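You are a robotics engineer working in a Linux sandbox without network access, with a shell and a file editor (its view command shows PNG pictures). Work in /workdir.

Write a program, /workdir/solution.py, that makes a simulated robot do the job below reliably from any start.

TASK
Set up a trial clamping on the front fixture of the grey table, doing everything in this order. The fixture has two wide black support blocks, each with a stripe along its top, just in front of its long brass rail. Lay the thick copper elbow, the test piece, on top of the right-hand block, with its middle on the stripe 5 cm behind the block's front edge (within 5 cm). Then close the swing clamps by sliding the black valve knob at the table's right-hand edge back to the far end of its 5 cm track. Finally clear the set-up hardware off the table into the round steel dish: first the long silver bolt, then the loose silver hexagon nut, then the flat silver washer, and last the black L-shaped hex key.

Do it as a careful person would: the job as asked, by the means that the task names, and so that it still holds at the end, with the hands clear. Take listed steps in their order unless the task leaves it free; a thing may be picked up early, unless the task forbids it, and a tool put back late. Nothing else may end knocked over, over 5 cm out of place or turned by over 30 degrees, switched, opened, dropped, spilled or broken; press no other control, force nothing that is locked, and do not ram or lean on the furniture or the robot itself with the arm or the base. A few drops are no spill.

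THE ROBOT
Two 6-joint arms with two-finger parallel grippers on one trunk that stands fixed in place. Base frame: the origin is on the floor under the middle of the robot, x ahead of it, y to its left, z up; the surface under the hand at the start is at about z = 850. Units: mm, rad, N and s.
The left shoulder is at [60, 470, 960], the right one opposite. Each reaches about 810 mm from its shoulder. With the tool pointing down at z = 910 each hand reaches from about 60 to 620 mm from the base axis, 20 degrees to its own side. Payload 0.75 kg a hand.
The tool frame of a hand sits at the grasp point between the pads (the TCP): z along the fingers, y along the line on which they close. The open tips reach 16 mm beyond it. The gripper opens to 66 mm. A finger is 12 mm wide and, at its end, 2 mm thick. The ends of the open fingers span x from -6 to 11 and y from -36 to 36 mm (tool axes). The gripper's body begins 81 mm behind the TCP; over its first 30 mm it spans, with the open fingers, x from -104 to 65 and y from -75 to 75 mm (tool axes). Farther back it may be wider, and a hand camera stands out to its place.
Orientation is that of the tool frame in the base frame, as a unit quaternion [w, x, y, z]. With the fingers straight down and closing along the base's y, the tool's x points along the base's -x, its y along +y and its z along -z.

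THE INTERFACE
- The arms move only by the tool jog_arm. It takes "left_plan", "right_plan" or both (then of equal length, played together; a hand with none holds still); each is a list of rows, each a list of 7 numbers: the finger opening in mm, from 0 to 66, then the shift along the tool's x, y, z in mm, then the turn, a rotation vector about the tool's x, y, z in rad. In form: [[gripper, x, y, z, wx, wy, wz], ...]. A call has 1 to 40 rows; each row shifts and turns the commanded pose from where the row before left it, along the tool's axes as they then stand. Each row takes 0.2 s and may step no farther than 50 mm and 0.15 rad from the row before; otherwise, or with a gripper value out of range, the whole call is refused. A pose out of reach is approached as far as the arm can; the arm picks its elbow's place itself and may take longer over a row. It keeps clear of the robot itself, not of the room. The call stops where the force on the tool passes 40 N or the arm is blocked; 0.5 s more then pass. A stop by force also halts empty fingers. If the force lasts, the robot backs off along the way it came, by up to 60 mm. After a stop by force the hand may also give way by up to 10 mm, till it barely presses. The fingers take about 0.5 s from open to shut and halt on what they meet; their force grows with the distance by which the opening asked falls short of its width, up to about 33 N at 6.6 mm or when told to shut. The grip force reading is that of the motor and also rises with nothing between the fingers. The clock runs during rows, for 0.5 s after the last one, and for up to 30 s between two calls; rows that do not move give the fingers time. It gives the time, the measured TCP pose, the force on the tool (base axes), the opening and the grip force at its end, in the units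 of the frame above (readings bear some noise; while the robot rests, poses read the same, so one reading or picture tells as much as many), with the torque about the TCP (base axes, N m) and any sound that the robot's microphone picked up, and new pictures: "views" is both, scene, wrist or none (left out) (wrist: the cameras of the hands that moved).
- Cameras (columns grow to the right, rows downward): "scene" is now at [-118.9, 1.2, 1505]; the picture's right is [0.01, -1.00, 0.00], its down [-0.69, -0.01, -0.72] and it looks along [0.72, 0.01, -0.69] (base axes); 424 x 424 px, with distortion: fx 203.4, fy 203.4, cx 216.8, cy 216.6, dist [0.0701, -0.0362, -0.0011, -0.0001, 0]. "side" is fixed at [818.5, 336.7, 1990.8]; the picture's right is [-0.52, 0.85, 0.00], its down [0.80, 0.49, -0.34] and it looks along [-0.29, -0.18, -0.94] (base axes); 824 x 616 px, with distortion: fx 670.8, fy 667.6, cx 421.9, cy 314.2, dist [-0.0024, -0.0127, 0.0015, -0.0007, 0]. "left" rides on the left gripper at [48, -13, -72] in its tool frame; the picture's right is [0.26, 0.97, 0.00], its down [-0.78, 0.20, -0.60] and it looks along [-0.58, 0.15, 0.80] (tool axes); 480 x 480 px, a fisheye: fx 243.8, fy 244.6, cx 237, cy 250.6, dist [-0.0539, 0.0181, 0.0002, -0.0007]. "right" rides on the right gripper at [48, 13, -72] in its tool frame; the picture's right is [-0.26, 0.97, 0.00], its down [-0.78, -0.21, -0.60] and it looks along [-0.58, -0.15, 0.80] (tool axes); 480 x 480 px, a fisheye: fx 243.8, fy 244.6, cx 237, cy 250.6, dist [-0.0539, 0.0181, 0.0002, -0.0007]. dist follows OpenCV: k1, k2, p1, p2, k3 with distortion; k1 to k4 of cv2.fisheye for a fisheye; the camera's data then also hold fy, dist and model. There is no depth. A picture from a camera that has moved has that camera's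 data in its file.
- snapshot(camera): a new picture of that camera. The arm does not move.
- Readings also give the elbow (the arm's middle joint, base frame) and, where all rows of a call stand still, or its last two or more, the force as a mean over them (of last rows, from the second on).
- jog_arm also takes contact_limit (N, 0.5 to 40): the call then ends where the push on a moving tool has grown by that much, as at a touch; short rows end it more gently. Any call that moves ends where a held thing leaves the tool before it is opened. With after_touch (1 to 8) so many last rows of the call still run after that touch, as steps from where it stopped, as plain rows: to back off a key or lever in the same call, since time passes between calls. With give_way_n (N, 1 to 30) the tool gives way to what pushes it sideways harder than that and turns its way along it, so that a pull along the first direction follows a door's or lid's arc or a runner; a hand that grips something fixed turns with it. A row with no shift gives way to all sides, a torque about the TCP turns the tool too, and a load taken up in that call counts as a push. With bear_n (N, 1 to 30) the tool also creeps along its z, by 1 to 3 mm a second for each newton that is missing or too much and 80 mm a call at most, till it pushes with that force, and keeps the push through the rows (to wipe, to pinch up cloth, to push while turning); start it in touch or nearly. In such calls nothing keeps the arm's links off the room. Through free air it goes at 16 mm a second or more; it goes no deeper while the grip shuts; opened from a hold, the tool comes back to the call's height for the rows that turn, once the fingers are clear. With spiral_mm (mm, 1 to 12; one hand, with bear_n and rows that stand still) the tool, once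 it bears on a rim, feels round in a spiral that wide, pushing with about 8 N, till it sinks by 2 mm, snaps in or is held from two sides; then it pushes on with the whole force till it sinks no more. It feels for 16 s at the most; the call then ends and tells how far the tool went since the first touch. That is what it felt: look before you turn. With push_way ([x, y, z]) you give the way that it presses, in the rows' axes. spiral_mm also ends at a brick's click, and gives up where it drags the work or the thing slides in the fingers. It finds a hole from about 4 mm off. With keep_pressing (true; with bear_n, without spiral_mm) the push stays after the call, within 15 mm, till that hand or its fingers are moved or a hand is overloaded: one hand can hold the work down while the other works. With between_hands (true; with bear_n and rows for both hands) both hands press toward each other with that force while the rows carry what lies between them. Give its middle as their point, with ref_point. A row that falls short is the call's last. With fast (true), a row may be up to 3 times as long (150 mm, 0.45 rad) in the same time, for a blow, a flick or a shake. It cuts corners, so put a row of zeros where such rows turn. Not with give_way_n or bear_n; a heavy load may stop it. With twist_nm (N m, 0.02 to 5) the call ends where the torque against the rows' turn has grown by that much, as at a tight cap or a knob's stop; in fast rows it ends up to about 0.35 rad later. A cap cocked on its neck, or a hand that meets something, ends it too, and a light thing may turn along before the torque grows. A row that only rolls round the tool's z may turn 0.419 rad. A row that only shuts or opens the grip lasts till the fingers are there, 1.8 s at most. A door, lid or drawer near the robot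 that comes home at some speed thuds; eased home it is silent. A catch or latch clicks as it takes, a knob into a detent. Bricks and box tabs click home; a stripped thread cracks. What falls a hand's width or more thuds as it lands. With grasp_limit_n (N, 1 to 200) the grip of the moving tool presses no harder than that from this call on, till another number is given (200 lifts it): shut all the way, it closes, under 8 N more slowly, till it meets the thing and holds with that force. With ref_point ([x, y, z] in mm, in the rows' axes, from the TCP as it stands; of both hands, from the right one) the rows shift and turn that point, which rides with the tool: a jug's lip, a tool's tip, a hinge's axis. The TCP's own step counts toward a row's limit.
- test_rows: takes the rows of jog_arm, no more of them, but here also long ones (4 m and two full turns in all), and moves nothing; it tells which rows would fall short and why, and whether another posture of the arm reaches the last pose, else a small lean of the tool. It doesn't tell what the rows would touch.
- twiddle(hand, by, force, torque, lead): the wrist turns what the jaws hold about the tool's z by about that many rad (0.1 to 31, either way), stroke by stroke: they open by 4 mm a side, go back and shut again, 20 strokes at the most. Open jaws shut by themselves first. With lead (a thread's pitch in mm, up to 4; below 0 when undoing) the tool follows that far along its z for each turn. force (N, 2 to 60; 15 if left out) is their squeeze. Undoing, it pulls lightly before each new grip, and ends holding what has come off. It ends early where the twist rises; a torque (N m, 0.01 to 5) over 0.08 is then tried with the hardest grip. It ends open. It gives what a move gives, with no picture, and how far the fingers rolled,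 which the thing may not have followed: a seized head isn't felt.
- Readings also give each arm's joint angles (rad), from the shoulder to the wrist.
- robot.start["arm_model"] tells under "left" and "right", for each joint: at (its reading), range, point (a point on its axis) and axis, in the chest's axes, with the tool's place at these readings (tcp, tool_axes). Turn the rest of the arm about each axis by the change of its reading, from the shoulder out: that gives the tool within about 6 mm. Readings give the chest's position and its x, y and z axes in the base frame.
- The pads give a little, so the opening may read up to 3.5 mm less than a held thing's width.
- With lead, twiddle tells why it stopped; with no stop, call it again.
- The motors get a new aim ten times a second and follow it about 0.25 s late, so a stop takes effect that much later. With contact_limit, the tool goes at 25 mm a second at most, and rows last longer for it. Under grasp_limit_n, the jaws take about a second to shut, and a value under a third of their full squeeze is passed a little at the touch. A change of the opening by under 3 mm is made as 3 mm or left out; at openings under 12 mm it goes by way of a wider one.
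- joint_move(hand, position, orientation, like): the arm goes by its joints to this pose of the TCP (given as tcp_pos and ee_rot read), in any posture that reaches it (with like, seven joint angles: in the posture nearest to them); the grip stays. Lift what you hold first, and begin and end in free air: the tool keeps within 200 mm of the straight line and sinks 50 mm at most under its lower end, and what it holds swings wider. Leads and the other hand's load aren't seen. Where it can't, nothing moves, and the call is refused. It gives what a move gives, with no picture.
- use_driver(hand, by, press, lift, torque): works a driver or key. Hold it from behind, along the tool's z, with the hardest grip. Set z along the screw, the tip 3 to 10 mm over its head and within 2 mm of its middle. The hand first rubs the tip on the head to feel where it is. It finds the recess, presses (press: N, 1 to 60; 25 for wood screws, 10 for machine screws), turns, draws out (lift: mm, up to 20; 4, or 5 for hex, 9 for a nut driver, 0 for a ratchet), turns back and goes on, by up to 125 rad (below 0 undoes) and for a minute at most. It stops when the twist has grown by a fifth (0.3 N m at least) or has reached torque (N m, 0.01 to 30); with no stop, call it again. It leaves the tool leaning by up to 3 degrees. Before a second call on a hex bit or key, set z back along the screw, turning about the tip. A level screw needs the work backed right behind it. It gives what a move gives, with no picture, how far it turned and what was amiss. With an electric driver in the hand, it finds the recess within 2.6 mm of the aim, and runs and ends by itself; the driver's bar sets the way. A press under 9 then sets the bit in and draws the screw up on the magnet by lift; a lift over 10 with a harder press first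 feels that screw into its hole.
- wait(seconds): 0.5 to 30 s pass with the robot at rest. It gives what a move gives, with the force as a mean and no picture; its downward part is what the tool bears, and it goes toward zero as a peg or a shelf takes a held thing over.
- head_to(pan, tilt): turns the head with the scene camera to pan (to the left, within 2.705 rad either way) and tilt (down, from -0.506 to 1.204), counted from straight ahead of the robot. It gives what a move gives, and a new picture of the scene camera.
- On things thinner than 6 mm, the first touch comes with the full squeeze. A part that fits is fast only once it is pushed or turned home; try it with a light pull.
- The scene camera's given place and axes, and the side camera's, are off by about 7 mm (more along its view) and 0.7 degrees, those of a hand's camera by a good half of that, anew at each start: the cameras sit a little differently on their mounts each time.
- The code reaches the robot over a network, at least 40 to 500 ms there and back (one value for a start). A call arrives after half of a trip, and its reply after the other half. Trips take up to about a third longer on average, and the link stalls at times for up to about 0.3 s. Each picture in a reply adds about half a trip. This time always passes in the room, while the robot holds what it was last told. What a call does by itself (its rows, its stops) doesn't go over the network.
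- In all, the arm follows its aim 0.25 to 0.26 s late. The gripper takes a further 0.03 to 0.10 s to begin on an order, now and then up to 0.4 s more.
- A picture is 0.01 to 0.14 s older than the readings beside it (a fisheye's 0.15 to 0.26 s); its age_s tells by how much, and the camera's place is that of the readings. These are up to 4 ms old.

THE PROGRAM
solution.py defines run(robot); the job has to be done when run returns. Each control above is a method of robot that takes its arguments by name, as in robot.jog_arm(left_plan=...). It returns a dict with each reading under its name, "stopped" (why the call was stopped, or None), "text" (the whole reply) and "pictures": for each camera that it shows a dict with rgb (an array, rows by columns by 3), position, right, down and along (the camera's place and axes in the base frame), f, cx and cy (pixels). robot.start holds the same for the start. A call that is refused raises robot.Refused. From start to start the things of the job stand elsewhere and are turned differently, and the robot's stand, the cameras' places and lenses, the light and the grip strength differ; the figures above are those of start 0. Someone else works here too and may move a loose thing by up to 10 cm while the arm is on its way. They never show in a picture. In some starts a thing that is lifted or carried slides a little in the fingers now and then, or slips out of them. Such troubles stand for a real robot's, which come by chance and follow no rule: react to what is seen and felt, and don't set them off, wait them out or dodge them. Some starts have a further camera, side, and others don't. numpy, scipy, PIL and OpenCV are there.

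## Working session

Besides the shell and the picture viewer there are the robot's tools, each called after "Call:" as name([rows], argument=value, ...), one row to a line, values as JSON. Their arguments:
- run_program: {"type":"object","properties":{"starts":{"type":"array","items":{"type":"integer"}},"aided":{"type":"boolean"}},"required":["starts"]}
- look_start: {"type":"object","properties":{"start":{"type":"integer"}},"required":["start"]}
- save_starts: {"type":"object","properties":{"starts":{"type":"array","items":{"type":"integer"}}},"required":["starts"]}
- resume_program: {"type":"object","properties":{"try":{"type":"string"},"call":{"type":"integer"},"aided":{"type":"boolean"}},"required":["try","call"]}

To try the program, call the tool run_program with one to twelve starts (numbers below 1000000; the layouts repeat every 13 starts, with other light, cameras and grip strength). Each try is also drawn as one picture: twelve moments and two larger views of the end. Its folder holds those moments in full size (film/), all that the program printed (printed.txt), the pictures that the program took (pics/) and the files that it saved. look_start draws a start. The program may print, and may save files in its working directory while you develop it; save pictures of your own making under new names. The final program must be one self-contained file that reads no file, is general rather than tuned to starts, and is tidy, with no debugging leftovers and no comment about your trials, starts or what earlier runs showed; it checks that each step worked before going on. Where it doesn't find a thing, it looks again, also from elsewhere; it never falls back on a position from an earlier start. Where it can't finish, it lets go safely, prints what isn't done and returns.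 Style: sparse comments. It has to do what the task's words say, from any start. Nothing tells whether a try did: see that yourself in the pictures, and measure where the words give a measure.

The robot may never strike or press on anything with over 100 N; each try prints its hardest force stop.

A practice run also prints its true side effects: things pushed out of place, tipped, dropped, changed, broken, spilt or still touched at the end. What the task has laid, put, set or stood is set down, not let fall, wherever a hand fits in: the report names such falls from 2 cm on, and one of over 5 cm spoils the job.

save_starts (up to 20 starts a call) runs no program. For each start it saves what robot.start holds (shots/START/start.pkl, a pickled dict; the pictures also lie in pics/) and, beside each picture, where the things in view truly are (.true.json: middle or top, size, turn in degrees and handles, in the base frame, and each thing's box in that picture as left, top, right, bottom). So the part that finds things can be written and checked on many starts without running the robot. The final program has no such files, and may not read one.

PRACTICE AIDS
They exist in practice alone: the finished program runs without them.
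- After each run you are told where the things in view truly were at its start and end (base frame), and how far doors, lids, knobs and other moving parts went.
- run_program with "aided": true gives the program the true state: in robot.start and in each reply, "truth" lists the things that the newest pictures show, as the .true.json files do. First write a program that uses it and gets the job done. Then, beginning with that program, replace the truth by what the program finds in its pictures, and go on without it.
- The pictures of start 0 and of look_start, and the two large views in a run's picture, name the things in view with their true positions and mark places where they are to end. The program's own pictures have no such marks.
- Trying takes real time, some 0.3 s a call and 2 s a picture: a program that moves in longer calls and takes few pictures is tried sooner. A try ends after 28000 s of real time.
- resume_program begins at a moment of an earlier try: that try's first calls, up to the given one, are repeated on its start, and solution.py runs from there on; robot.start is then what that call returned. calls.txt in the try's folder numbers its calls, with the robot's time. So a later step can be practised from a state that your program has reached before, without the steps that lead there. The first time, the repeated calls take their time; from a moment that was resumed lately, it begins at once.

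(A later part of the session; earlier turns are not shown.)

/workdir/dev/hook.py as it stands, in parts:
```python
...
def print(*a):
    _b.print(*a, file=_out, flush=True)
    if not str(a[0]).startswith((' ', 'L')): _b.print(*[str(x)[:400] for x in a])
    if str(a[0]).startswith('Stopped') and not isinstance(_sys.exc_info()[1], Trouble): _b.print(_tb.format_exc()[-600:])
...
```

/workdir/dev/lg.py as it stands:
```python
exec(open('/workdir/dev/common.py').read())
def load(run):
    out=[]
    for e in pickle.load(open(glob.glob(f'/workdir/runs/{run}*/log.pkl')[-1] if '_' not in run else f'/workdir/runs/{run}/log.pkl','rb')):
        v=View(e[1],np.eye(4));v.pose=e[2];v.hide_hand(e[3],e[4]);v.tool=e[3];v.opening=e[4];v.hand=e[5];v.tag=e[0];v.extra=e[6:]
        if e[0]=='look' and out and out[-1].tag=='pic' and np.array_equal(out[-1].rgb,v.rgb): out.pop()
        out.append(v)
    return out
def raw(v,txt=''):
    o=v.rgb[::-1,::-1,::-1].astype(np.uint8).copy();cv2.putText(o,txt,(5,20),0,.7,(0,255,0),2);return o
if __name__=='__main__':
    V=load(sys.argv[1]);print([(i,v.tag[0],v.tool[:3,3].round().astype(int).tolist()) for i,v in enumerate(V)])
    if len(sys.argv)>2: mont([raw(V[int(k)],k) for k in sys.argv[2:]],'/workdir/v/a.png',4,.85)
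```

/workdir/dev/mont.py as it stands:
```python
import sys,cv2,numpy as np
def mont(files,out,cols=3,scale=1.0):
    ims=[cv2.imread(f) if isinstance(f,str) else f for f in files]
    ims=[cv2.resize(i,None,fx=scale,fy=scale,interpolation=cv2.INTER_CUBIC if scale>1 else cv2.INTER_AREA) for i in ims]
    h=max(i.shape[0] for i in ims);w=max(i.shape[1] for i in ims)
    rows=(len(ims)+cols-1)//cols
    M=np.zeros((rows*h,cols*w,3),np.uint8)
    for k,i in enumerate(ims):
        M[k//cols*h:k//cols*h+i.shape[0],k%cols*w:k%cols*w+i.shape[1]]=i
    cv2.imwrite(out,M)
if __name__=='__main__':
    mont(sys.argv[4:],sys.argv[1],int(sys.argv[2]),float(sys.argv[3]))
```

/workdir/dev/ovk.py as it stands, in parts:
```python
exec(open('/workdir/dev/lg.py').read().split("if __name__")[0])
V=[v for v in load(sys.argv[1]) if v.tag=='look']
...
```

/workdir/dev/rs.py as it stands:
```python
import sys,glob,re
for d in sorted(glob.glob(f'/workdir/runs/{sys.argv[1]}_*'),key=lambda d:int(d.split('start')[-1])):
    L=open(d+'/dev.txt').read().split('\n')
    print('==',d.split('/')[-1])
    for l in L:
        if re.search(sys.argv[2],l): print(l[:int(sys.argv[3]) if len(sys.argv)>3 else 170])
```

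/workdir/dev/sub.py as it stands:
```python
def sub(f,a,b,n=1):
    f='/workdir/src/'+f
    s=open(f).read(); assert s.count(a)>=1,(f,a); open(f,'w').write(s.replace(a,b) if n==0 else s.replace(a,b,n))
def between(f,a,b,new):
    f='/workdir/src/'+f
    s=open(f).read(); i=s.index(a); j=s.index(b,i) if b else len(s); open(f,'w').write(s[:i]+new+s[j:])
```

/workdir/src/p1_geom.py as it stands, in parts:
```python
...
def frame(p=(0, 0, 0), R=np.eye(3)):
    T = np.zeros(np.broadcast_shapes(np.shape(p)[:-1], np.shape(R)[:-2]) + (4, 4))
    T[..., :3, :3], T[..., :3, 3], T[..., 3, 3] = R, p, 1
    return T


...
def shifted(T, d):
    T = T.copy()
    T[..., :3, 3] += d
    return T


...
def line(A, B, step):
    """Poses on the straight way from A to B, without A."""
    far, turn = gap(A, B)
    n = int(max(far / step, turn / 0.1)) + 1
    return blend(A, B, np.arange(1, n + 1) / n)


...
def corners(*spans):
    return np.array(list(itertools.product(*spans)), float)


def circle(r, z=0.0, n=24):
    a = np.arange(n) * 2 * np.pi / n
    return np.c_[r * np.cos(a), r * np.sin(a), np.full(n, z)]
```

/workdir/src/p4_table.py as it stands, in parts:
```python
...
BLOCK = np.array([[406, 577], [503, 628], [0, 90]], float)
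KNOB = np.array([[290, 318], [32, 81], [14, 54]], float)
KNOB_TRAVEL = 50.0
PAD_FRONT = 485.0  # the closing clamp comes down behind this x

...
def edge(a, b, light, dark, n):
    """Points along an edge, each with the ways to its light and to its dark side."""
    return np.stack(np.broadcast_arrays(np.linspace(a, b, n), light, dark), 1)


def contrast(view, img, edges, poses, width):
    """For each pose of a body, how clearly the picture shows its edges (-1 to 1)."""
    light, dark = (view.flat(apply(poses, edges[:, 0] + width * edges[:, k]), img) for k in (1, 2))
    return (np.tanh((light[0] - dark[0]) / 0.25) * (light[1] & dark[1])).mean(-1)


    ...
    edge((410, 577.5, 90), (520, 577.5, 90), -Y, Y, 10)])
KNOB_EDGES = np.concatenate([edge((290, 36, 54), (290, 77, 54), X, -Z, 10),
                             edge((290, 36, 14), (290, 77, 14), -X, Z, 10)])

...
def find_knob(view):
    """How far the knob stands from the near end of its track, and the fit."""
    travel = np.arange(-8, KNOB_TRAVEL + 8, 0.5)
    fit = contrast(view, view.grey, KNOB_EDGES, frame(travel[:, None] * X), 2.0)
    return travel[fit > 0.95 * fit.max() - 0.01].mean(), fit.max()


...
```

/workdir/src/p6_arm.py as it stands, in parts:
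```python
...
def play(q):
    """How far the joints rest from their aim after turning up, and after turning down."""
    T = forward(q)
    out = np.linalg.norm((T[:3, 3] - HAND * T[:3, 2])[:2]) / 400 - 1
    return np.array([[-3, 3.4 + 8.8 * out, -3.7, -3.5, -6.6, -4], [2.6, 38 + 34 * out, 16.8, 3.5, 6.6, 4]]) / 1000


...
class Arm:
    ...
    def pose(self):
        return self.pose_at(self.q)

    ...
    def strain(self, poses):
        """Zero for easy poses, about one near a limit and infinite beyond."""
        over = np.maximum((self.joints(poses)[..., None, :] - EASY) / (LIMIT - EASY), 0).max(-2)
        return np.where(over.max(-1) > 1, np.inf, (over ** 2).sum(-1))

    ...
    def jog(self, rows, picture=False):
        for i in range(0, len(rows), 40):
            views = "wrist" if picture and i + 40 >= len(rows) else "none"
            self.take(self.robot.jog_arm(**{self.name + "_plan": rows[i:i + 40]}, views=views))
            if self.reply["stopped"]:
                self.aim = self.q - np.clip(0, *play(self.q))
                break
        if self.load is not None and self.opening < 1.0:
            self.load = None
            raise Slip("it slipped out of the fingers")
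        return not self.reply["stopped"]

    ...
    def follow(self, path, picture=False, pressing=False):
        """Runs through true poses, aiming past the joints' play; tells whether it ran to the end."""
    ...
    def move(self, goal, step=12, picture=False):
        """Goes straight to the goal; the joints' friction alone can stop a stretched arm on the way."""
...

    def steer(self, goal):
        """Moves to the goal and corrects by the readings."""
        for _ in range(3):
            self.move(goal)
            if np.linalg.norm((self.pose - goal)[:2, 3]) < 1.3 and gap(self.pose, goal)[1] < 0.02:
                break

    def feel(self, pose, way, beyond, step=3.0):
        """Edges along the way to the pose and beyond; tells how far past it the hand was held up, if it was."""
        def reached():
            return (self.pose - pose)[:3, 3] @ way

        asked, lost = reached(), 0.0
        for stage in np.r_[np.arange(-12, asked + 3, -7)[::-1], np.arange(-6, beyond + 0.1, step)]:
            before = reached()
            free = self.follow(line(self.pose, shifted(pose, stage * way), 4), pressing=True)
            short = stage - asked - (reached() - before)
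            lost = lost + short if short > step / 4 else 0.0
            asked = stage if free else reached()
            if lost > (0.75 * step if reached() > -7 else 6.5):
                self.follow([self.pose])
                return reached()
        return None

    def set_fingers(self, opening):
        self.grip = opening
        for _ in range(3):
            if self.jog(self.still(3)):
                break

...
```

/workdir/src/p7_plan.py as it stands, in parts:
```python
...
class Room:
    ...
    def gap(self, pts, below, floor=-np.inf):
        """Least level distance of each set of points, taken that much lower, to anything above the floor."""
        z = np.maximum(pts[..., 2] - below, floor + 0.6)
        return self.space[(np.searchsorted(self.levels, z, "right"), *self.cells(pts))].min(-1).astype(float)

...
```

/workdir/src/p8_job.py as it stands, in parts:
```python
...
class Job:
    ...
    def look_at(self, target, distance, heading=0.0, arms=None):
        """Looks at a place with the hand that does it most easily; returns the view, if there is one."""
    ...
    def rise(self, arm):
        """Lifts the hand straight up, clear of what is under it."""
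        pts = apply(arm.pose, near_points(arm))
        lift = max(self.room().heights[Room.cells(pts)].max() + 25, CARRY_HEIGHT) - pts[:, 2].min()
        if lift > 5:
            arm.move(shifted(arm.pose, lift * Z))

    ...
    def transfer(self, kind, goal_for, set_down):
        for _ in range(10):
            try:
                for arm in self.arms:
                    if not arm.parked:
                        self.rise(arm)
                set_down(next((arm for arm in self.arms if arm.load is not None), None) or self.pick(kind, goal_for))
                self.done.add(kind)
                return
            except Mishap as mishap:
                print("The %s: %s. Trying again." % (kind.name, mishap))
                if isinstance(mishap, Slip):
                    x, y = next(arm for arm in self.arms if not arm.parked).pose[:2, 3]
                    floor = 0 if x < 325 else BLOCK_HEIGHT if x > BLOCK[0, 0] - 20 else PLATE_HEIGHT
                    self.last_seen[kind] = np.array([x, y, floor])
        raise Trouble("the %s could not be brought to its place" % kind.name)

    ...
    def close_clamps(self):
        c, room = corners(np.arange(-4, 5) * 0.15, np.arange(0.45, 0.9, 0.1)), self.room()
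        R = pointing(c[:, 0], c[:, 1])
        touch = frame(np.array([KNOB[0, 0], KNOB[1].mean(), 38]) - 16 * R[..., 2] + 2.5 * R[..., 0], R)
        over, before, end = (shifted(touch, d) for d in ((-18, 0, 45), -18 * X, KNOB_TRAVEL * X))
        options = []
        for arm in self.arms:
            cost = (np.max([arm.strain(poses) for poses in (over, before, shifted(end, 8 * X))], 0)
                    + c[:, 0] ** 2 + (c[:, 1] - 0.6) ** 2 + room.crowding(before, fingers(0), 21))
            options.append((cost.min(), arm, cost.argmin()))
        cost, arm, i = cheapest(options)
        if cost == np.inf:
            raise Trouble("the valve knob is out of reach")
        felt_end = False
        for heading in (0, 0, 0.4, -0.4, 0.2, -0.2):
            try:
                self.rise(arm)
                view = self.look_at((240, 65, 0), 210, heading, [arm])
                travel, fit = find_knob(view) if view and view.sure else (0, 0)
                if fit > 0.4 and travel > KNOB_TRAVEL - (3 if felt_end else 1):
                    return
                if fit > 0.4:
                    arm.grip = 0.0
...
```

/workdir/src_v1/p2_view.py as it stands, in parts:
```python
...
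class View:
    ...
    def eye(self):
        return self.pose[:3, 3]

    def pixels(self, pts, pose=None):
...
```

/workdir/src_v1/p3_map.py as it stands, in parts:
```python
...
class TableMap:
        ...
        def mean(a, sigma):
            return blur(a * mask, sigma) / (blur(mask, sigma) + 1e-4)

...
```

```bash
cd /workdir && cat > dev/kn.py <<'E'
exec(open('/workdir/dev/lg.py').read().split("if __name__")[0])
ims=[]
for d in sorted(glob.glob('/workdir/runs/010_*'))+sorted(glob.glob('/workdir/runs/008_*')):
    run=d.split('/')[-1]
    V=[v for v in load(run) if v.tag=='look']
    row=[]
    for v in V:
        # looks at the knob
        c=v.eye[:2]+v.eye[2]*v.pose[:2,2]/-v.pose[2,2]
        uv,seen=v.pixels(np.array([[240.,65,0]]))
        if abs(np.linalg.norm(v.eye-[240,65,0])-210)<12 and v.opening>60:
            tr=np.arange(-15,65,.5); out=[]
            for E in (edge((290,36,54),(290,77,54),X,-Z,10),edge((290,36,50),(290,77,50),X,-Z,10),edge((290,36,14),(290,77,14),-X,Z,10)):
                f=contrast(v,v.grey,E,frame(tr[:,None]*X),2.0); out.append('%.1f(%.2f)'%(tr[f>0.95*f.max()-.01].mean(),f.max()))
            print(run,v.eye.round(),*out)
            if run in('010_start5','010_start10','010_start4') and len(row)<2:
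                o=v.rgb[:,:,::-1].astype(np.uint8).copy()
                p=v.pixels(np.array([[320.,56,30]]))[0][0].astype(int)
                s=6; o=cv2.resize(o[max(p[1]-55,0):p[1]+55,p[0]-50:p[0]+50],None,fx=s,fy=s,interpolation=cv2.INTER_CUBIC)
                t=0 if not row else 50
                for q in corners((290+t,318+t),(32,81),(14,54)):
                    u=(v.pixels(q[None])[0][0]-[p[0]-50,max(p[1]-55,0)]+.5)*s
                    cv2.circle(o,tuple(int(a) for a in u),4,(0,0,255),-1)
                row.append(o[::-1,::-1].copy())
    ims+=row
mont(ims,'/workdir/v/a.png',3,.7)
E
python dev/kn.py
```

```text
010_start1 [156.  77. 197.] 0.8(1.00) 4.2(1.00) 4.8(0.99)
010_start1 [159.  78. 194.] 49.8(1.00) 54.8(1.00) 56.0(1.00)
010_start10 [163.  84. 192.] -2.5(1.00) 0.8(1.00) 2.0(1.00)
010_start10 [157.  81. 198.] 45.5(1.00) 50.2(1.00) 52.2(1.00)
010_start10 [158.  39. 196.] 45.5(1.00) 50.2(1.00) 52.2(1.00)
010_start10 [178. 119. 199.] 46.5(1.00) 50.0(1.00) 51.2(1.00)
010_start10 [156.  60. 197.] 45.5(1.00) 50.5(1.00) 52.2(1.00)
010_start10 [164. 102. 199.] 46.2(1.00) 50.2(1.00) 52.2(1.00)
010_start12 [161.  72. 196.] -1.2(1.00) 2.2(1.00) 3.0(1.00)
010_start12 [163.  74. 195.] 48.0(1.00) 53.0(1.00) 54.2(1.00)
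010_start12 [ 72. 116. 130.] -12.5(0.19) -13.2(0.37) 40.0(0.63)
010_start3 [166.  45. 195.] -1.0(1.00) 2.5(1.00) 3.2(1.00)
010_start3 [160.  51. 198.] 48.2(1.00) 53.2(1.00) 54.5(0.99)
010_start3 [112.  99. 154.] 24.8(0.00) 24.8(0.00) 24.8(0.00)
010_start3 [141. 161. 142.] 24.8(0.00) 24.8(0.00) 24.8(0.00)
010_start4 [163.  74. 188.] 0.0(1.00) 4.0(1.00) 4.8(0.99)
010_start4 [163.  72. 186.] 51.0(1.00) 56.5(1.00) 57.5(0.99)
010_start5 [160.  78. 196.] -4.0(1.00) -1.0(1.00) 0.2(1.00)
010_start5 [160.  79. 196.] 44.2(1.00) 49.0(1.00) 50.5(1.00)
010_start5 [162.  38. 196.] 44.5(1.00) 49.0(1.00) 51.0(1.00)
010_start5 [179. 116. 196.] 44.8(1.00) 48.2(1.00) 49.5(1.00)
010_start5 [158.  58. 196.] 43.8(1.00) 48.8(1.00) 51.2(1.00)
010_start5 [165. 100. 196.] 44.2(1.00) 48.0(1.00) 50.2(1.00)
008_start1 [157.  76. 191.] 0.0(1.00) 4.0(1.00) 4.5(1.00)
008_start1 [159.  79. 193.] 50.2(1.00) 55.2(1.00) 56.2(1.00)
008_start10 [164.  83. 192.] -2.5(1.00) 0.8(1.00) 2.0(1.00)
008_start10 [158.  80. 197.] 46.0(1.00) 51.0(1.00) 52.5(1.00)
008_start10 [159.  37. 197.] 46.0(1.00) 51.0(1.00) 52.8(1.00)
008_start10 [177. 120. 196.] 46.5(1.00) 50.0(1.00) 51.5(1.00)
008_start11 [162.  76. 200.] 1.0(1.00) 4.2(1.00) 5.5(1.00)
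008_start11 [162.  79. 197.] 51.2(1.00) 56.2(1.00) 57.2(1.00)
008_start12 [161.  71. 197.] -0.2(1.00) 3.2(1.00) 4.0(1.00)
008_start12 [165.  73. 196.] 48.8(1.00) 53.8(1.00) 54.8(1.00)
008_start12 [ 73. 116. 133.] -10.8(0.21) -13.5(0.34) 41.5(0.65)
008_start2 [158.  73. 193.] -2.0(1.00) 1.8(1.00) 3.0(1.00)
008_start2 [162.  79. 194.] 46.2(1.00) 51.2(1.00) 53.0(1.00)
008_start2 [ 82.  46. 133.] 35.0(0.69) 48.2(0.80) 50.0(0.99)
008_start2 [107. 154. 135.] 38.5(0.80) 47.0(0.79) 53.8(0.99)
008_start3 [169.  42. 197.] 0.2(1.00) 3.2(1.00) 4.2(1.00)
008_start3 [160.  49. 196.] 50.2(1.00) 55.2(1.00) 56.2(0.99)
008_start3 [112. 100. 153.] 24.8(0.00) 24.8(0.00) 24.8(0.00)
008_start3 [142. 162. 143.] 24.8(0.00) 24.8(0.00) 24.8(0.00)
008_start3 [138. 184. 143.] 48.2(1.00) 54.5(1.00) 56.0(0.99)
008_start3 [142. 160. 145.] 24.8(0.00) 24.8(0.00) 24.8(0.00)
008_start4 [158.  69. 192.] 0.0(1.00) 4.0(1.00) 4.8(0.99)
008_start4 [161.  71. 188.] 51.0(1.00) 56.5(1.00) 57.2(0.99)
008_start5 [159.  80. 196.] -3.8(1.00) 0.0(1.00) 1.0(0.99)
008_start5 [160.  80. 195.] 44.5(1.00) 49.5(1.00) 51.0(1.00)
008_start5 [163.  36. 196.] 45.5(1.00) 50.5(1.00) 52.0(1.00)
008_start6 [152.  69. 201.] -3.0(1.00) 1.0(1.00) 2.2(1.00)
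008_start6 [139.  69. 192.] 34.2(1.00) 39.8(1.00) 42.0(1.00)
008_start6 [163.  25. 201.] 46.5(1.00) 51.2(1.00) 53.5(1.00)
008_start7 [137.  88. 189.] -1.8(1.00) 2.8(1.00) 4.2(1.00)
008_start7 [138.  83. 188.] 47.5(1.00) 53.5(1.00) 55.2(1.00)
008_start8 [163.  80. 200.] 1.8(1.00) 5.2(1.00) 6.0(1.00)
008_start8 [161.  78. 195.] 53.8(1.00) 59.2(1.00) 60.0(1.00)
008_start9 [165.  55. 197.] 0.0(1.00) 3.8(1.00) 5.0(1.00)
008_start9 [161.  55. 196.] 50.2(1.00) 55.2(1.00) 56.8(1.00)
008_start9 [108. 130. 155.] 24.8(0.00) 24.8(0.00) 54.0(0.30)
008_start9 [144. 185. 152.] 49.5(1.00) 56.2(1.00) 57.5(0.98)
```

```bash
cd /workdir && grep -n -B6 -A3 '| -3.5' runs/010_start1/dev.txt | cut -c1-260; python dev/rs.py 010 'feel' 200 | awk -F'|' '{print $2}' | awk '{print $1}' | sort -n | tr '\n' ' '
```

```text
48-  feel 0.1 [ 1.1 -1.5 -0.1] at [185.8 383.4  16.7] lean 6 | -14.3 -3.4 -1.2 -0.2 0.1 0.1 | F 5 -1 2 13 10
49-  shut 22.3 at [187.9 383.6  16.5]
50- placing [139. 189.  12.] yaw -150
51-L21 t261 l at [134. 192.  80.] f0 m0.88/1 dp [ 0.7  0.3 -0. ] da 0.3    ('dish', array([180., 212.]))
52- placing [138. 188.  12.] yaw -150
53-  stop left [132.8 194.1  77.4] stopped in row 2 (left hand): the force on the tool passed its limit at 40  [-17.4, 22.4, -6.3]
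54:  feel -2.0 [-0.4  0.4  2. ] at [133.3 193.1  33.2] lean 21 | -3.5 -2.7 -1.5 -1.8 -2.0 | F -1 -1 -2 -2
55-L22 t277 l at [133. 194.  78.] f0 m0.91/1 dp [ 0.2  0.2 -0.1] da 0.0    ('dish', array([180., 212.]))
56- plan hex key 2.9 ('left', 22.0, [-0.49, 0.88, 0.86, -0.43, 1.28, 1.34])
57-L23 t283 l at [249. 375.  77.] f0 m0.89/1 dp [ 0.7 -0.6  2. ] da 0.4  {'h': ([230.7, 363.8], 79, 86)}  
-37.8 -36.6 -36.4 -36.1 -35.6 -35.1 -34.9 -33.6 -33.1 -28.7 -28.1 -26.6 -26.6 -25.4 -25.2 -24.2 -23.9 -23.9 -23.6 -23.6 -23.4 -23.3 -23.3 -23.0 -22.2 -22.2 -21.9 -21.4 -21.4 -21.4 -20.6 -20.6 -20.5 -20.4 -20.0 -19.9 -19.8 -19.8 -19.6 -19.5 -19.4 -19.2 -19.2 -19.1 -19.1 -19.0 -19.0 -18.8 -18.8 -18.8 -18.6 -18.5 -18.5 -18.4 -18.1 -15.8 -15.3 -15.3 -14.3 -14.0 -13.6 -13.2 -12.5 -3.5       
```

```bash
cd /workdir && ls runs/010_start1; grep -n -i 'force' runs/010_start1/calls.txt | head -5 | cut -c1-900; grep -n '^ *1[12][0-9]' runs/010_start1/calls.txt | cut -c1-330; grep -h '  stop' runs/0{08,09,10}*/dev.txt | cut -c1-200
```

```text
calls.txt
dev.txt
film
film.png
log.pkl
pics
printed.txt
solution.py
110:110 267.1 s jog_arm
111:111 268.9 s jog_arm
112:112 270.2 s jog_arm
113:113 271.3 s jog_arm
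114:114 272.4 s jog_arm
115:115 273.4 s jog_arm
116:116 274.9 s jog_arm
117:117 277.0 s jog_arm
118:118 278.5 s jog_arm
119:119 283.3 s jog_arm
120:120 285.4 s jog_arm
121:121 286.5 s jog_arm
122:122 287.6 s jog_arm
123:123 289.1 s jog_arm
124:124 290.4 s jog_arm
125:125 291.7 s jog_arm
126:126 292.8 s jog_arm
127:127 294.3 s jog_arm
128:128 296.4 s jog_arm
129:129 301.7 s jog_arm
  stop left [132.8 194.1  77.4] stopped in row 2 (left hand): the force on the tool passed its limit at 40  [-17.4, 22.4, -6.3]
```

```bash
cd /workdir && sed -n 104,112p runs/010_start1/calls.txt; cat > solution.py <<'E'
def run(robot):
    print(robot.start["text"][:1200])
    r = robot.jog_arm(left_plan=[[0,0,0,0,0,0,0]]*2, views="none"); print(r["left_tcp_pos"], r["left_ft_force"], r["stopped"])
    for i in range(4):
        r = robot.jog_arm(left_plan=[[0,0,0,4,0,0,0]]*1+[[0]*7], views="none"); print(r["left_tcp_pos"], r["left_ft_force"], r["stopped"])
E
```

```text
104 250.6 s jog_arm
105 259.5 s jog_arm
106 261.4 s jog_arm
107 263.4 s jog_arm
108 264.5 s jog_arm
109 266.0 s jog_arm
110 267.1 s jog_arm
111 268.9 s jog_arm
112 270.2 s jog_arm
```

Call:
resume_program(try="010_start1", call=108)

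```text
start 1: the program ran to its end; ended at 270 s after 5 calls; force stops 1, the hardest at 40 N; side effects: washer m1 is still touched; picture: runs/011_start1/film.png
truly, at the start (base frame, mm): copper elbow middle [520.0, 299.0, 862.0], turned 154.0 degrees; front fixture top [745.0, 405.0, 940.0], turned -90.0 degrees; clamp slide valve middle [599.0, -198.0, 884.0], slid to 0.0 (shut 0.0, open 50.0); bolt middle [364.0, -125.0, 859.0], turned 78.0 degrees; screw dish middle [477.0, -43.0, 871.0], turned 3.0 degrees; nut middle [539.0, -191.0, 854.0], turned -133.0 degrees; washer middle [481.0, 129.0, 851.0], turned -71.0 degrees; hex key middle [527.0, 109.0, 852.0], turned 79.0 degrees; screw middle [463.0, -62.0, 867.0], turned 3.0 degrees; screw middle [461.0, -44.0, 867.0], turned 11.0 degrees; screw middle [460.0, -26.0, 867.0], turned 19.0 degrees; screw middle [499.0, -60.0, 867.0], turned 7.0 degrees; screw middle [497.0, -42.0, 867.0], turned 15.0 degrees; screw middle [496.0, -24.0, 867.0], turned 23.0 degrees
truly, at the end (base frame, mm): copper elbow middle [746.0, 296.0, 952.0], turned 91.0 degrees; front fixture top [745.0, 405.0, 940.0], turned -90.0 degrees; clamp slide valve middle [648.0, -198.0, 884.0], slid to 49.1 (shut 0.0, open 50.0); bolt middle [472.0, -85.0, 873.0], turned 178.0 degrees; screw dish middle [477.0, -43.0, 871.0], turned 3.0 degrees; nut middle [517.0, -41.0, 868.0], turned -109.0 degrees; washer middle [440.0, -71.0, 913.0], turned 142.0 degrees; hex key middle [527.0, 109.0, 852.0], turned 79.0 degrees; screw middle [463.0, -62.0, 867.0], turned 3.0 degrees; screw middle [461.0, -44.0, 867.0], turned 11.0 degrees; screw middle [460.0, -26.0, 867.0], turned 19.0 degrees; screw middle [499.0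, -60.0, 867.0], turned 7.0 degrees; screw middle [497.0, -42.0, 867.0], turned 15.0 degrees; screw middle [496.0, -24.0, 867.0], turned 23.0 degrees
truly, parts that move: clamp slide valve slides from 0 (shut) to 50 (open) mm: 0 at the start, 0 to 49.1 on the way, 49.1 at the end; front inner swing clamp turns from -3 (shut) to 78 (open) degrees: 78 at the start, -3 to 78 on the way, -3 at the end; front outer swing clamp turns from -3 (shut) to 78 (open) degrees: 78 at the start, 78 to 78 on the way, 78 at the end; drive cabinet fan turns from 0 (shut) to 360 (open) degrees: -0 at the start, -0 to -0 on the way, -0 at the end
t: 264.5
left_tcp_pos: [429.4, -61.0, 941.7]
left_ee_rot: [0.193, 0.978, 0.061, 0.045]
left_ft_force: [-19.9, 23.8, -7.1]
left_moment: [-0.23, -0.27, 0.08]
left_opening: 22.3
left_gripper_force: 31.2
left_joint angles: [0.922, 0.925, 0.0, 0.534, 0.141, 1.307, -2.107]
left_elbow: [227.1, 251.0, 1093.1]
right_tcp_pos: [143.7, -656.6, 1132.9]
right_ee_rot: [-0.013, 0.565, 0.825, -0.016]
right_ft_force: [-0.3, 0.1, 0.3]
right_moment: [-0.04, -0.05, 0.03]
right_opening: 24.4
right_gripper_force: 0.1
right_joint angles: [-1.11, -0.473, 0.0, 1.78, -0.042, 1.843, 0.08]
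right_elbow: [23.0, -394.9, 1253.8]
left joints allow a turn about the tool's z of: [0.873, -5.061]
chest position: [0.1, 0.1, 960.0]
chest axes: [[1.0, 0.0, 0.0], [0.0, 1.0, 0.0], [0.0, 0.0, 1.0]]
head pan, tilt: [0.304, 0.801]
stops so far: 1, the hardest at 40 N
[429.5, -61.1, 941.9] [-17.4, 21.9, -5.9] None
[430.8, -62.8, 942.8] [-21.9, 27.3, -6.2] None
[431.5, -64.1, 938.8] [-21.3, 28.1, -5.7] None
[432.2, -64.9, 935.8] [-8.0, 11.0, 0.8] None
[432.4, -65.9, 932.1] [-20.3, 26.1, -5.2] None
```

```bash
cd /workdir && cat > solution.py <<'E'
def run(robot):
    r = robot.start
    print(r["t"], r["stopped"], r["left_tcp_pos"], r["left_joint angles"], r["left_ft_force"])
E
python - <<'E'
exec(open('/workdir/dev/common.py').read())
L=pickle.load(open('/workdir/runs/010_start1/log.pkl','rb'))
for e in [e for e in L if e[0]=='look'][20:23]: print(e[3][:3,3], e[6].round(3).tolist())
print(play(np.array([-.6,.925,.534,.14,1.3,-2.1]))*1000)
E
```

```text
[188.3 387.8  78.1] [-0.665, 0.623, 1.079, -0.019, 1.336, -0.281]
[134.2 192.3  79.8] [-0.922, 0.942, 0.523, -0.143, 1.316, 2.121]
[132.6 194.3  78.1] [-0.923, 0.94, 0.53, -0.142, 1.323, 2.107]
[[-3.   7.2 -3.7 -3.5 -6.6 -4. ]
 [ 2.6 52.8 16.8  3.5  6.6  4. ]]
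```

Call:
resume_program(try="010_start1", call=109)

```text
start 1: the program ran to its end; ended at 267 s after 0 calls; force stops 0; side effects: washer was let fall 3 cm into its place; picture: runs/012_start1/film.png
truly, at the start (base frame, mm): copper elbow middle [520.0, 299.0, 862.0], turned 154.0 degrees; front fixture top [745.0, 405.0, 940.0], turned -90.0 degrees; clamp slide valve middle [599.0, -198.0, 884.0], slid to 0.0 (shut 0.0, open 50.0); bolt middle [364.0, -125.0, 859.0], turned 78.0 degrees; screw dish middle [477.0, -43.0, 871.0], turned 3.0 degrees; nut middle [539.0, -191.0, 854.0], turned -133.0 degrees; washer middle [481.0, 129.0, 851.0], turned -71.0 degrees; hex key middle [527.0, 109.0, 852.0], turned 79.0 degrees; screw middle [463.0, -62.0, 867.0], turned 3.0 degrees; screw middle [461.0, -44.0, 867.0], turned 11.0 degrees; screw middle [460.0, -26.0, 867.0], turned 19.0 degrees; screw middle [499.0, -60.0, 867.0], turned 7.0 degrees; screw middle [497.0, -42.0, 867.0], turned 15.0 degrees; screw middle [496.0, -24.0, 867.0], turned 23.0 degrees
truly, at the end (base frame, mm): copper elbow middle [746.0, 296.0, 952.0], turned 91.0 degrees; front fixture top [745.0, 405.0, 940.0], turned -90.0 degrees; clamp slide valve middle [648.0, -198.0, 884.0], slid to 49.1 (shut 0.0, open 50.0); bolt middle [473.0, -85.0, 873.0], turned 178.0 degrees; screw dish middle [477.0, -43.0, 871.0], turned 3.0 degrees; nut middle [517.0, -41.0, 868.0], turned -109.0 degrees; washer middle [436.0, -71.0, 865.0], turned 144.0 degrees; hex key middle [527.0, 109.0, 852.0], turned 79.0 degrees; screw middle [463.0, -62.0, 867.0], turned 3.0 degrees; screw middle [461.0, -44.0, 867.0], turned 11.0 degrees; screw middle [460.0, -26.0, 867.0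], turned 19.0 degrees; screw middle [499.0, -60.0, 867.0], turned 7.0 degrees; screw middle [497.0, -42.0, 867.0], turned 15.0 degrees; screw middle [496.0, -24.0, 867.0], turned 23.0 degrees
truly, parts that move: clamp slide valve slides from 0 (shut) to 50 (open) mm: 0 at the start, 0 to 49.1 on the way, 49.1 at the end
266.4 stopped in row 4 (left hand): the held thing left the tool; the commanded pose is now the measured one [425.8, -61.7, 906.1] [0.927, 0.927, 0.0, 0.649, 0.145, 1.211, -2.124] [-18.1, 22.3, -5.3]
```

```bash
cd /workdir && python - <<'E'
exec(open('/workdir/dev/common.py').read())
for d in sorted(glob.glob('/workdir/runs/010_*')+glob.glob('/workdir/runs/008_*')):
    L=[e for e in pickle.load(open(d+'/log.pkl','rb')) if e[0]=='look']
    print(d[-11:],' '.join('%s%.2f@%d,%d'%(e[5][0],e[6][2],*e[3][:2,3]) for e in L if e[6][2]<0.72))
E
```

```text
/008_start1 r0.56@182,173 r0.62@182,173
008_start10 
008_start11 r0.60@229,314 r0.53@230,314 r0.60@210,274 r0.62@211,270 l0.46@186,355
008_start12 r0.60@165,285 l0.72@146,315 l0.69@148,311 l0.66@90,300
/008_start2 r0.51@132,340 r0.62@90,388 l0.68@246,478
/008_start3 
/008_start4 r0.69@183,236 r0.68@184,238 r0.63@213,283 r0.64@208,288 r0.70@205,284 r0.69@206,281
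/008_start5 l0.47@140,257 l0.48@137,261 l0.40@143,259 l0.66@187,304 l0.66@186,302
/008_start6 
/008_start7 r0.70@175,238 r0.69@178,237
/008_start8 r0.64@57,452 r0.65@91,469 r0.58@89,474
/008_start9 
/010_start1 l0.52@134,192 l0.53@132,194 l0.71@249,375
010_start10 r0.63@427,528 r0.68@380,476 r0.64@387,511
010_start12 l0.70@128,252 l0.71@95,320
/010_start3 
/010_start4 r0.68@188,234 r0.66@183,240 r0.64@210,284 r0.67@210,283 r0.63@208,287
/010_start5 l0.70@425,530
```

```bash
cd /workdir && grep -h -E '^(The|Stopped)' runs/0{07,08,09,10}*/dev.txt runs/0{07,08}*/printed.txt 2>/dev/null | cut -c1-140 | sort | uniq -c; grep -l -i 'slip' runs/*/dev.txt runs/*/printed.txt
```

```text
      1 Stopped: test. Not done: put the bolt into the dish; put the nut into the dish; put the washer into the dish; put the hex key into the dish.
      2 Stopped: the nut could not be made out from close by. Not done: put the nut into the dish; put the washer into the dish; put the hex key int
      2 Stopped: the valve knob did not reach the end of its track. Not done: close the swing clamps; put the bolt into the dish; put the nut into t
      1 The copper elbow: it does not lie where it should. Trying again.
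      2 The copper elbow: the fingers missed it. Trying again.
runs/008_start1/dev.txt
runs/008_start5/dev.txt
runs/008_start1/printed.txt
runs/008_start5/printed.txt
```

```bash
cd /workdir && grep -i -B4 -A6 'slip' runs/008_start1/dev.txt runs/008_start5/dev.txt | cut -d: -f2- | cut -c1-200
```

```text
runs/008_start1/dev.txt- plan bolt 1.2 ('right', 'lean 0', [0.86, 0.49, 1.54, -0.05, 1.12, -0.57])
 ([67.4, 129.6], 78, 88)}  ('dish', array([181., 210.]))
runs/008_start1/dev.txt-  feel -0.3 [-0.1  2.4  0.3] at [ 67.3 129.1  16. ] lean 0 F [5.8, 8.4, -1.9]
runs/008_start1/dev.txt-  shut 8.5 at [ 68.9 130.9  16.4]
bolt: it slipped out of the fingers; trying again
 ([62.3, 135.1], 82, 74)}  
runs/008_start1/dev.txt- plan bolt 1.4 ('right', 'lean 6', [0.9, 0.54, 1.45, -0.11, 1.25, -0.51])
 ([62.6, 134.6], 82, 85)}  ('dish', array([180., 214.]))
runs/008_start1/dev.txt-  feel 0.2 [ 1.4 -0.1 -0.2] at [ 62.7 134.9  16.2] lean 6 F [7.0, 6.7, 16.9]
runs/008_start1/dev.txt-  shut 8.5 at [ 60.6 137.   15.9]
runs/008_start1/dev.txt-L27 t248 r at [182. 173.  75.] m0.87/1 dp [0.  0.2 0.6] da 0.2    ('dish', array([179., 213.]))
--
runs/008_start5/dev.txt- plan hex key 3.0 ('left', 'lean 17', [-0.97, 0.31, 1.86, 0.32, 0.8, -0.88])
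 ([49.4, 420.0], 168, 83)}  
runs/008_start5/dev.txt-  feel -0.9 [-0.1 -0.9  0.9] at [ 40.7 437.1  17.5] lean 17 F [-2.6, -1.3, 16.3]
runs/008_start5/dev.txt-  shut 4.8 at [ 41.3 435.8  18.4]
hex key: it slipped out of the fingers; trying again
 ([52.8, 414.4], 174, 85)}  
runs/008_start5/dev.txt- plan hex key 3.0 ('left', 'lean 17', [-0.99, 0.35, 1.8, 0.34, 0.85, -1.04])
 ([53.6, 414.4], 174, 88)}  
runs/008_start5/dev.txt-  feel -1.3 [ 0.4 -0.3  1.3] at [ 43.1 430.4  17.5] lean 17 F [-0.5, -2.5, 17.6]
runs/008_start5/dev.txt-  shut 4.8 at [ 43.7 429.5  18.7]
runs/008_start5/dev.txt-L21 t256 l at [188. 305.  78.] m0.86/1 dp [ 0.  -0.1 -1.4] da 0.2    ('dish', array([188., 265.]))
```

```bash
cd /workdir && python - <<'E'
exec(open('/workdir/dev/sub.py').read())
sub('p4_table.py','''KNOB = np.array([[290, 318], [32, 81], [14, 54]], float)
KNOB_TRAVEL = 50.0
''','''KNOB_FACE = np.array([290.0, 56.5, 38.0])  # where the fingertips push
KNOB_TRAVEL = 50.0
''')
sub('p4_table.py','''np.concatenate([edge((290, 36, 54), (290, 77, 54), X, -Z, 10),
                             edge((290, 36, 14), (290, 77, 14), -X, Z, 10)])''','''np.concatenate([edge((292.5, 36, 50), (292.5, 77, 50), X, -Z, 10),
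                             edge((293.5, 36, 14), (293.5, 77, 14), -X, Z, 10)])''')
sub('p4_table.py','travel = np.arange(-8, KNOB_TRAVEL + 8, 0.5)','travel = np.arange(-12, KNOB_TRAVEL + 14, 0.5)')
sub('p8_job.py','np.array([KNOB[0, 0], KNOB[1].mean(), 38])','KNOB_FACE')
between('p8_job.py','        felt_end = False\n','            except Mishap as mishap:\n                print("The valve','''        near_end, ends_felt = None, 0
        for heading in (0, 0, 0.4, -0.4, 0.2, -0.2):
            try:
                self.rise(arm)
                view = self.look_at((240, 65, 0), 210, heading, [arm])
                travel, fit = find_knob(view) if view and view.sure else (0, 0)
                if fit < 0.4:
                    continue
                if near_end is None:
                    near_end = travel if travel < 9 else 0.0
                if ends_felt and travel - near_end > KNOB_TRAVEL - 1.8 * ends_felt:
                    return
                arm.grip = 0.0
                self.travel(arm, over[i])
                arm.steer(before[i])
                arm.move(shifted(end[i], -20 * X), 4)
                stop = arm.feel(end[i], X, 12, 1.5)
                ends_felt += stop is not None and stop > -9
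                arm.move(shifted(arm.pose, -15 * X), 8)
''')
between('p6_arm.py','    def steer(self, goal):','    def set_fingers','''    def steer(self, goal):
        """Moves to the goal and corrects by the readings."""
        for _ in range(3):
            self.move(goal)
            off = (self.pose - goal)[:3, 3]
            if np.linalg.norm(off[:2]) < 1.3 and abs(off[2]) < 8 and gap(self.pose, goal)[1] < 0.02:
                break

    def feel(self, pose, way, beyond, step=3.0):
        """Edges along the way to the pose and beyond; tells how far past it the hand was held up, if it was."""
        def reached():
            return (self.pose - pose)[:3, 3] @ way

        asked, lost = reached(), 0.0
        for stage in np.r_[np.arange(-12, asked + 3, -7)[::-1], np.arange(-6, beyond + 0.1, step)]:
            before = reached()
            if stage < before + step / 2:
                continue
            free = self.follow(line(self.pose, shifted(pose, stage * way), 4), pressing=True)
            short = stage - asked - (reached() - before)
            lost = lost + short if short > step / 4 else 0.0
            asked = stage if free else reached()
            if min(lost, stage - reached() + 1) > (2.25 if reached() > -7 else 6.5):
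                self.follow([self.pose])
                return reached()
        return None

''')
sub('p6_arm.py','''        if self.load is not None and self.opening < 1.0:''','''        if self.load is not None and (self.opening < 1.0 or "left the tool" in (self.reply["stopped"] or "")):''')
sub('p6_arm.py','''"""Zero for easy poses, about one near a limit and infinite beyond."""''','''"""Zero for easy poses, rising steeply near a joint's limit and infinite beyond it."""''')
sub('p6_arm.py','(over ** 2).sum(-1))','(over ** 2 + 3 * np.minimum(over, 1) ** 6).sum(-1))')
E
grep -n 'KNOB\b' src/*.py; ./build.sh; python -c "import solution"
```

```text
(no output)
```

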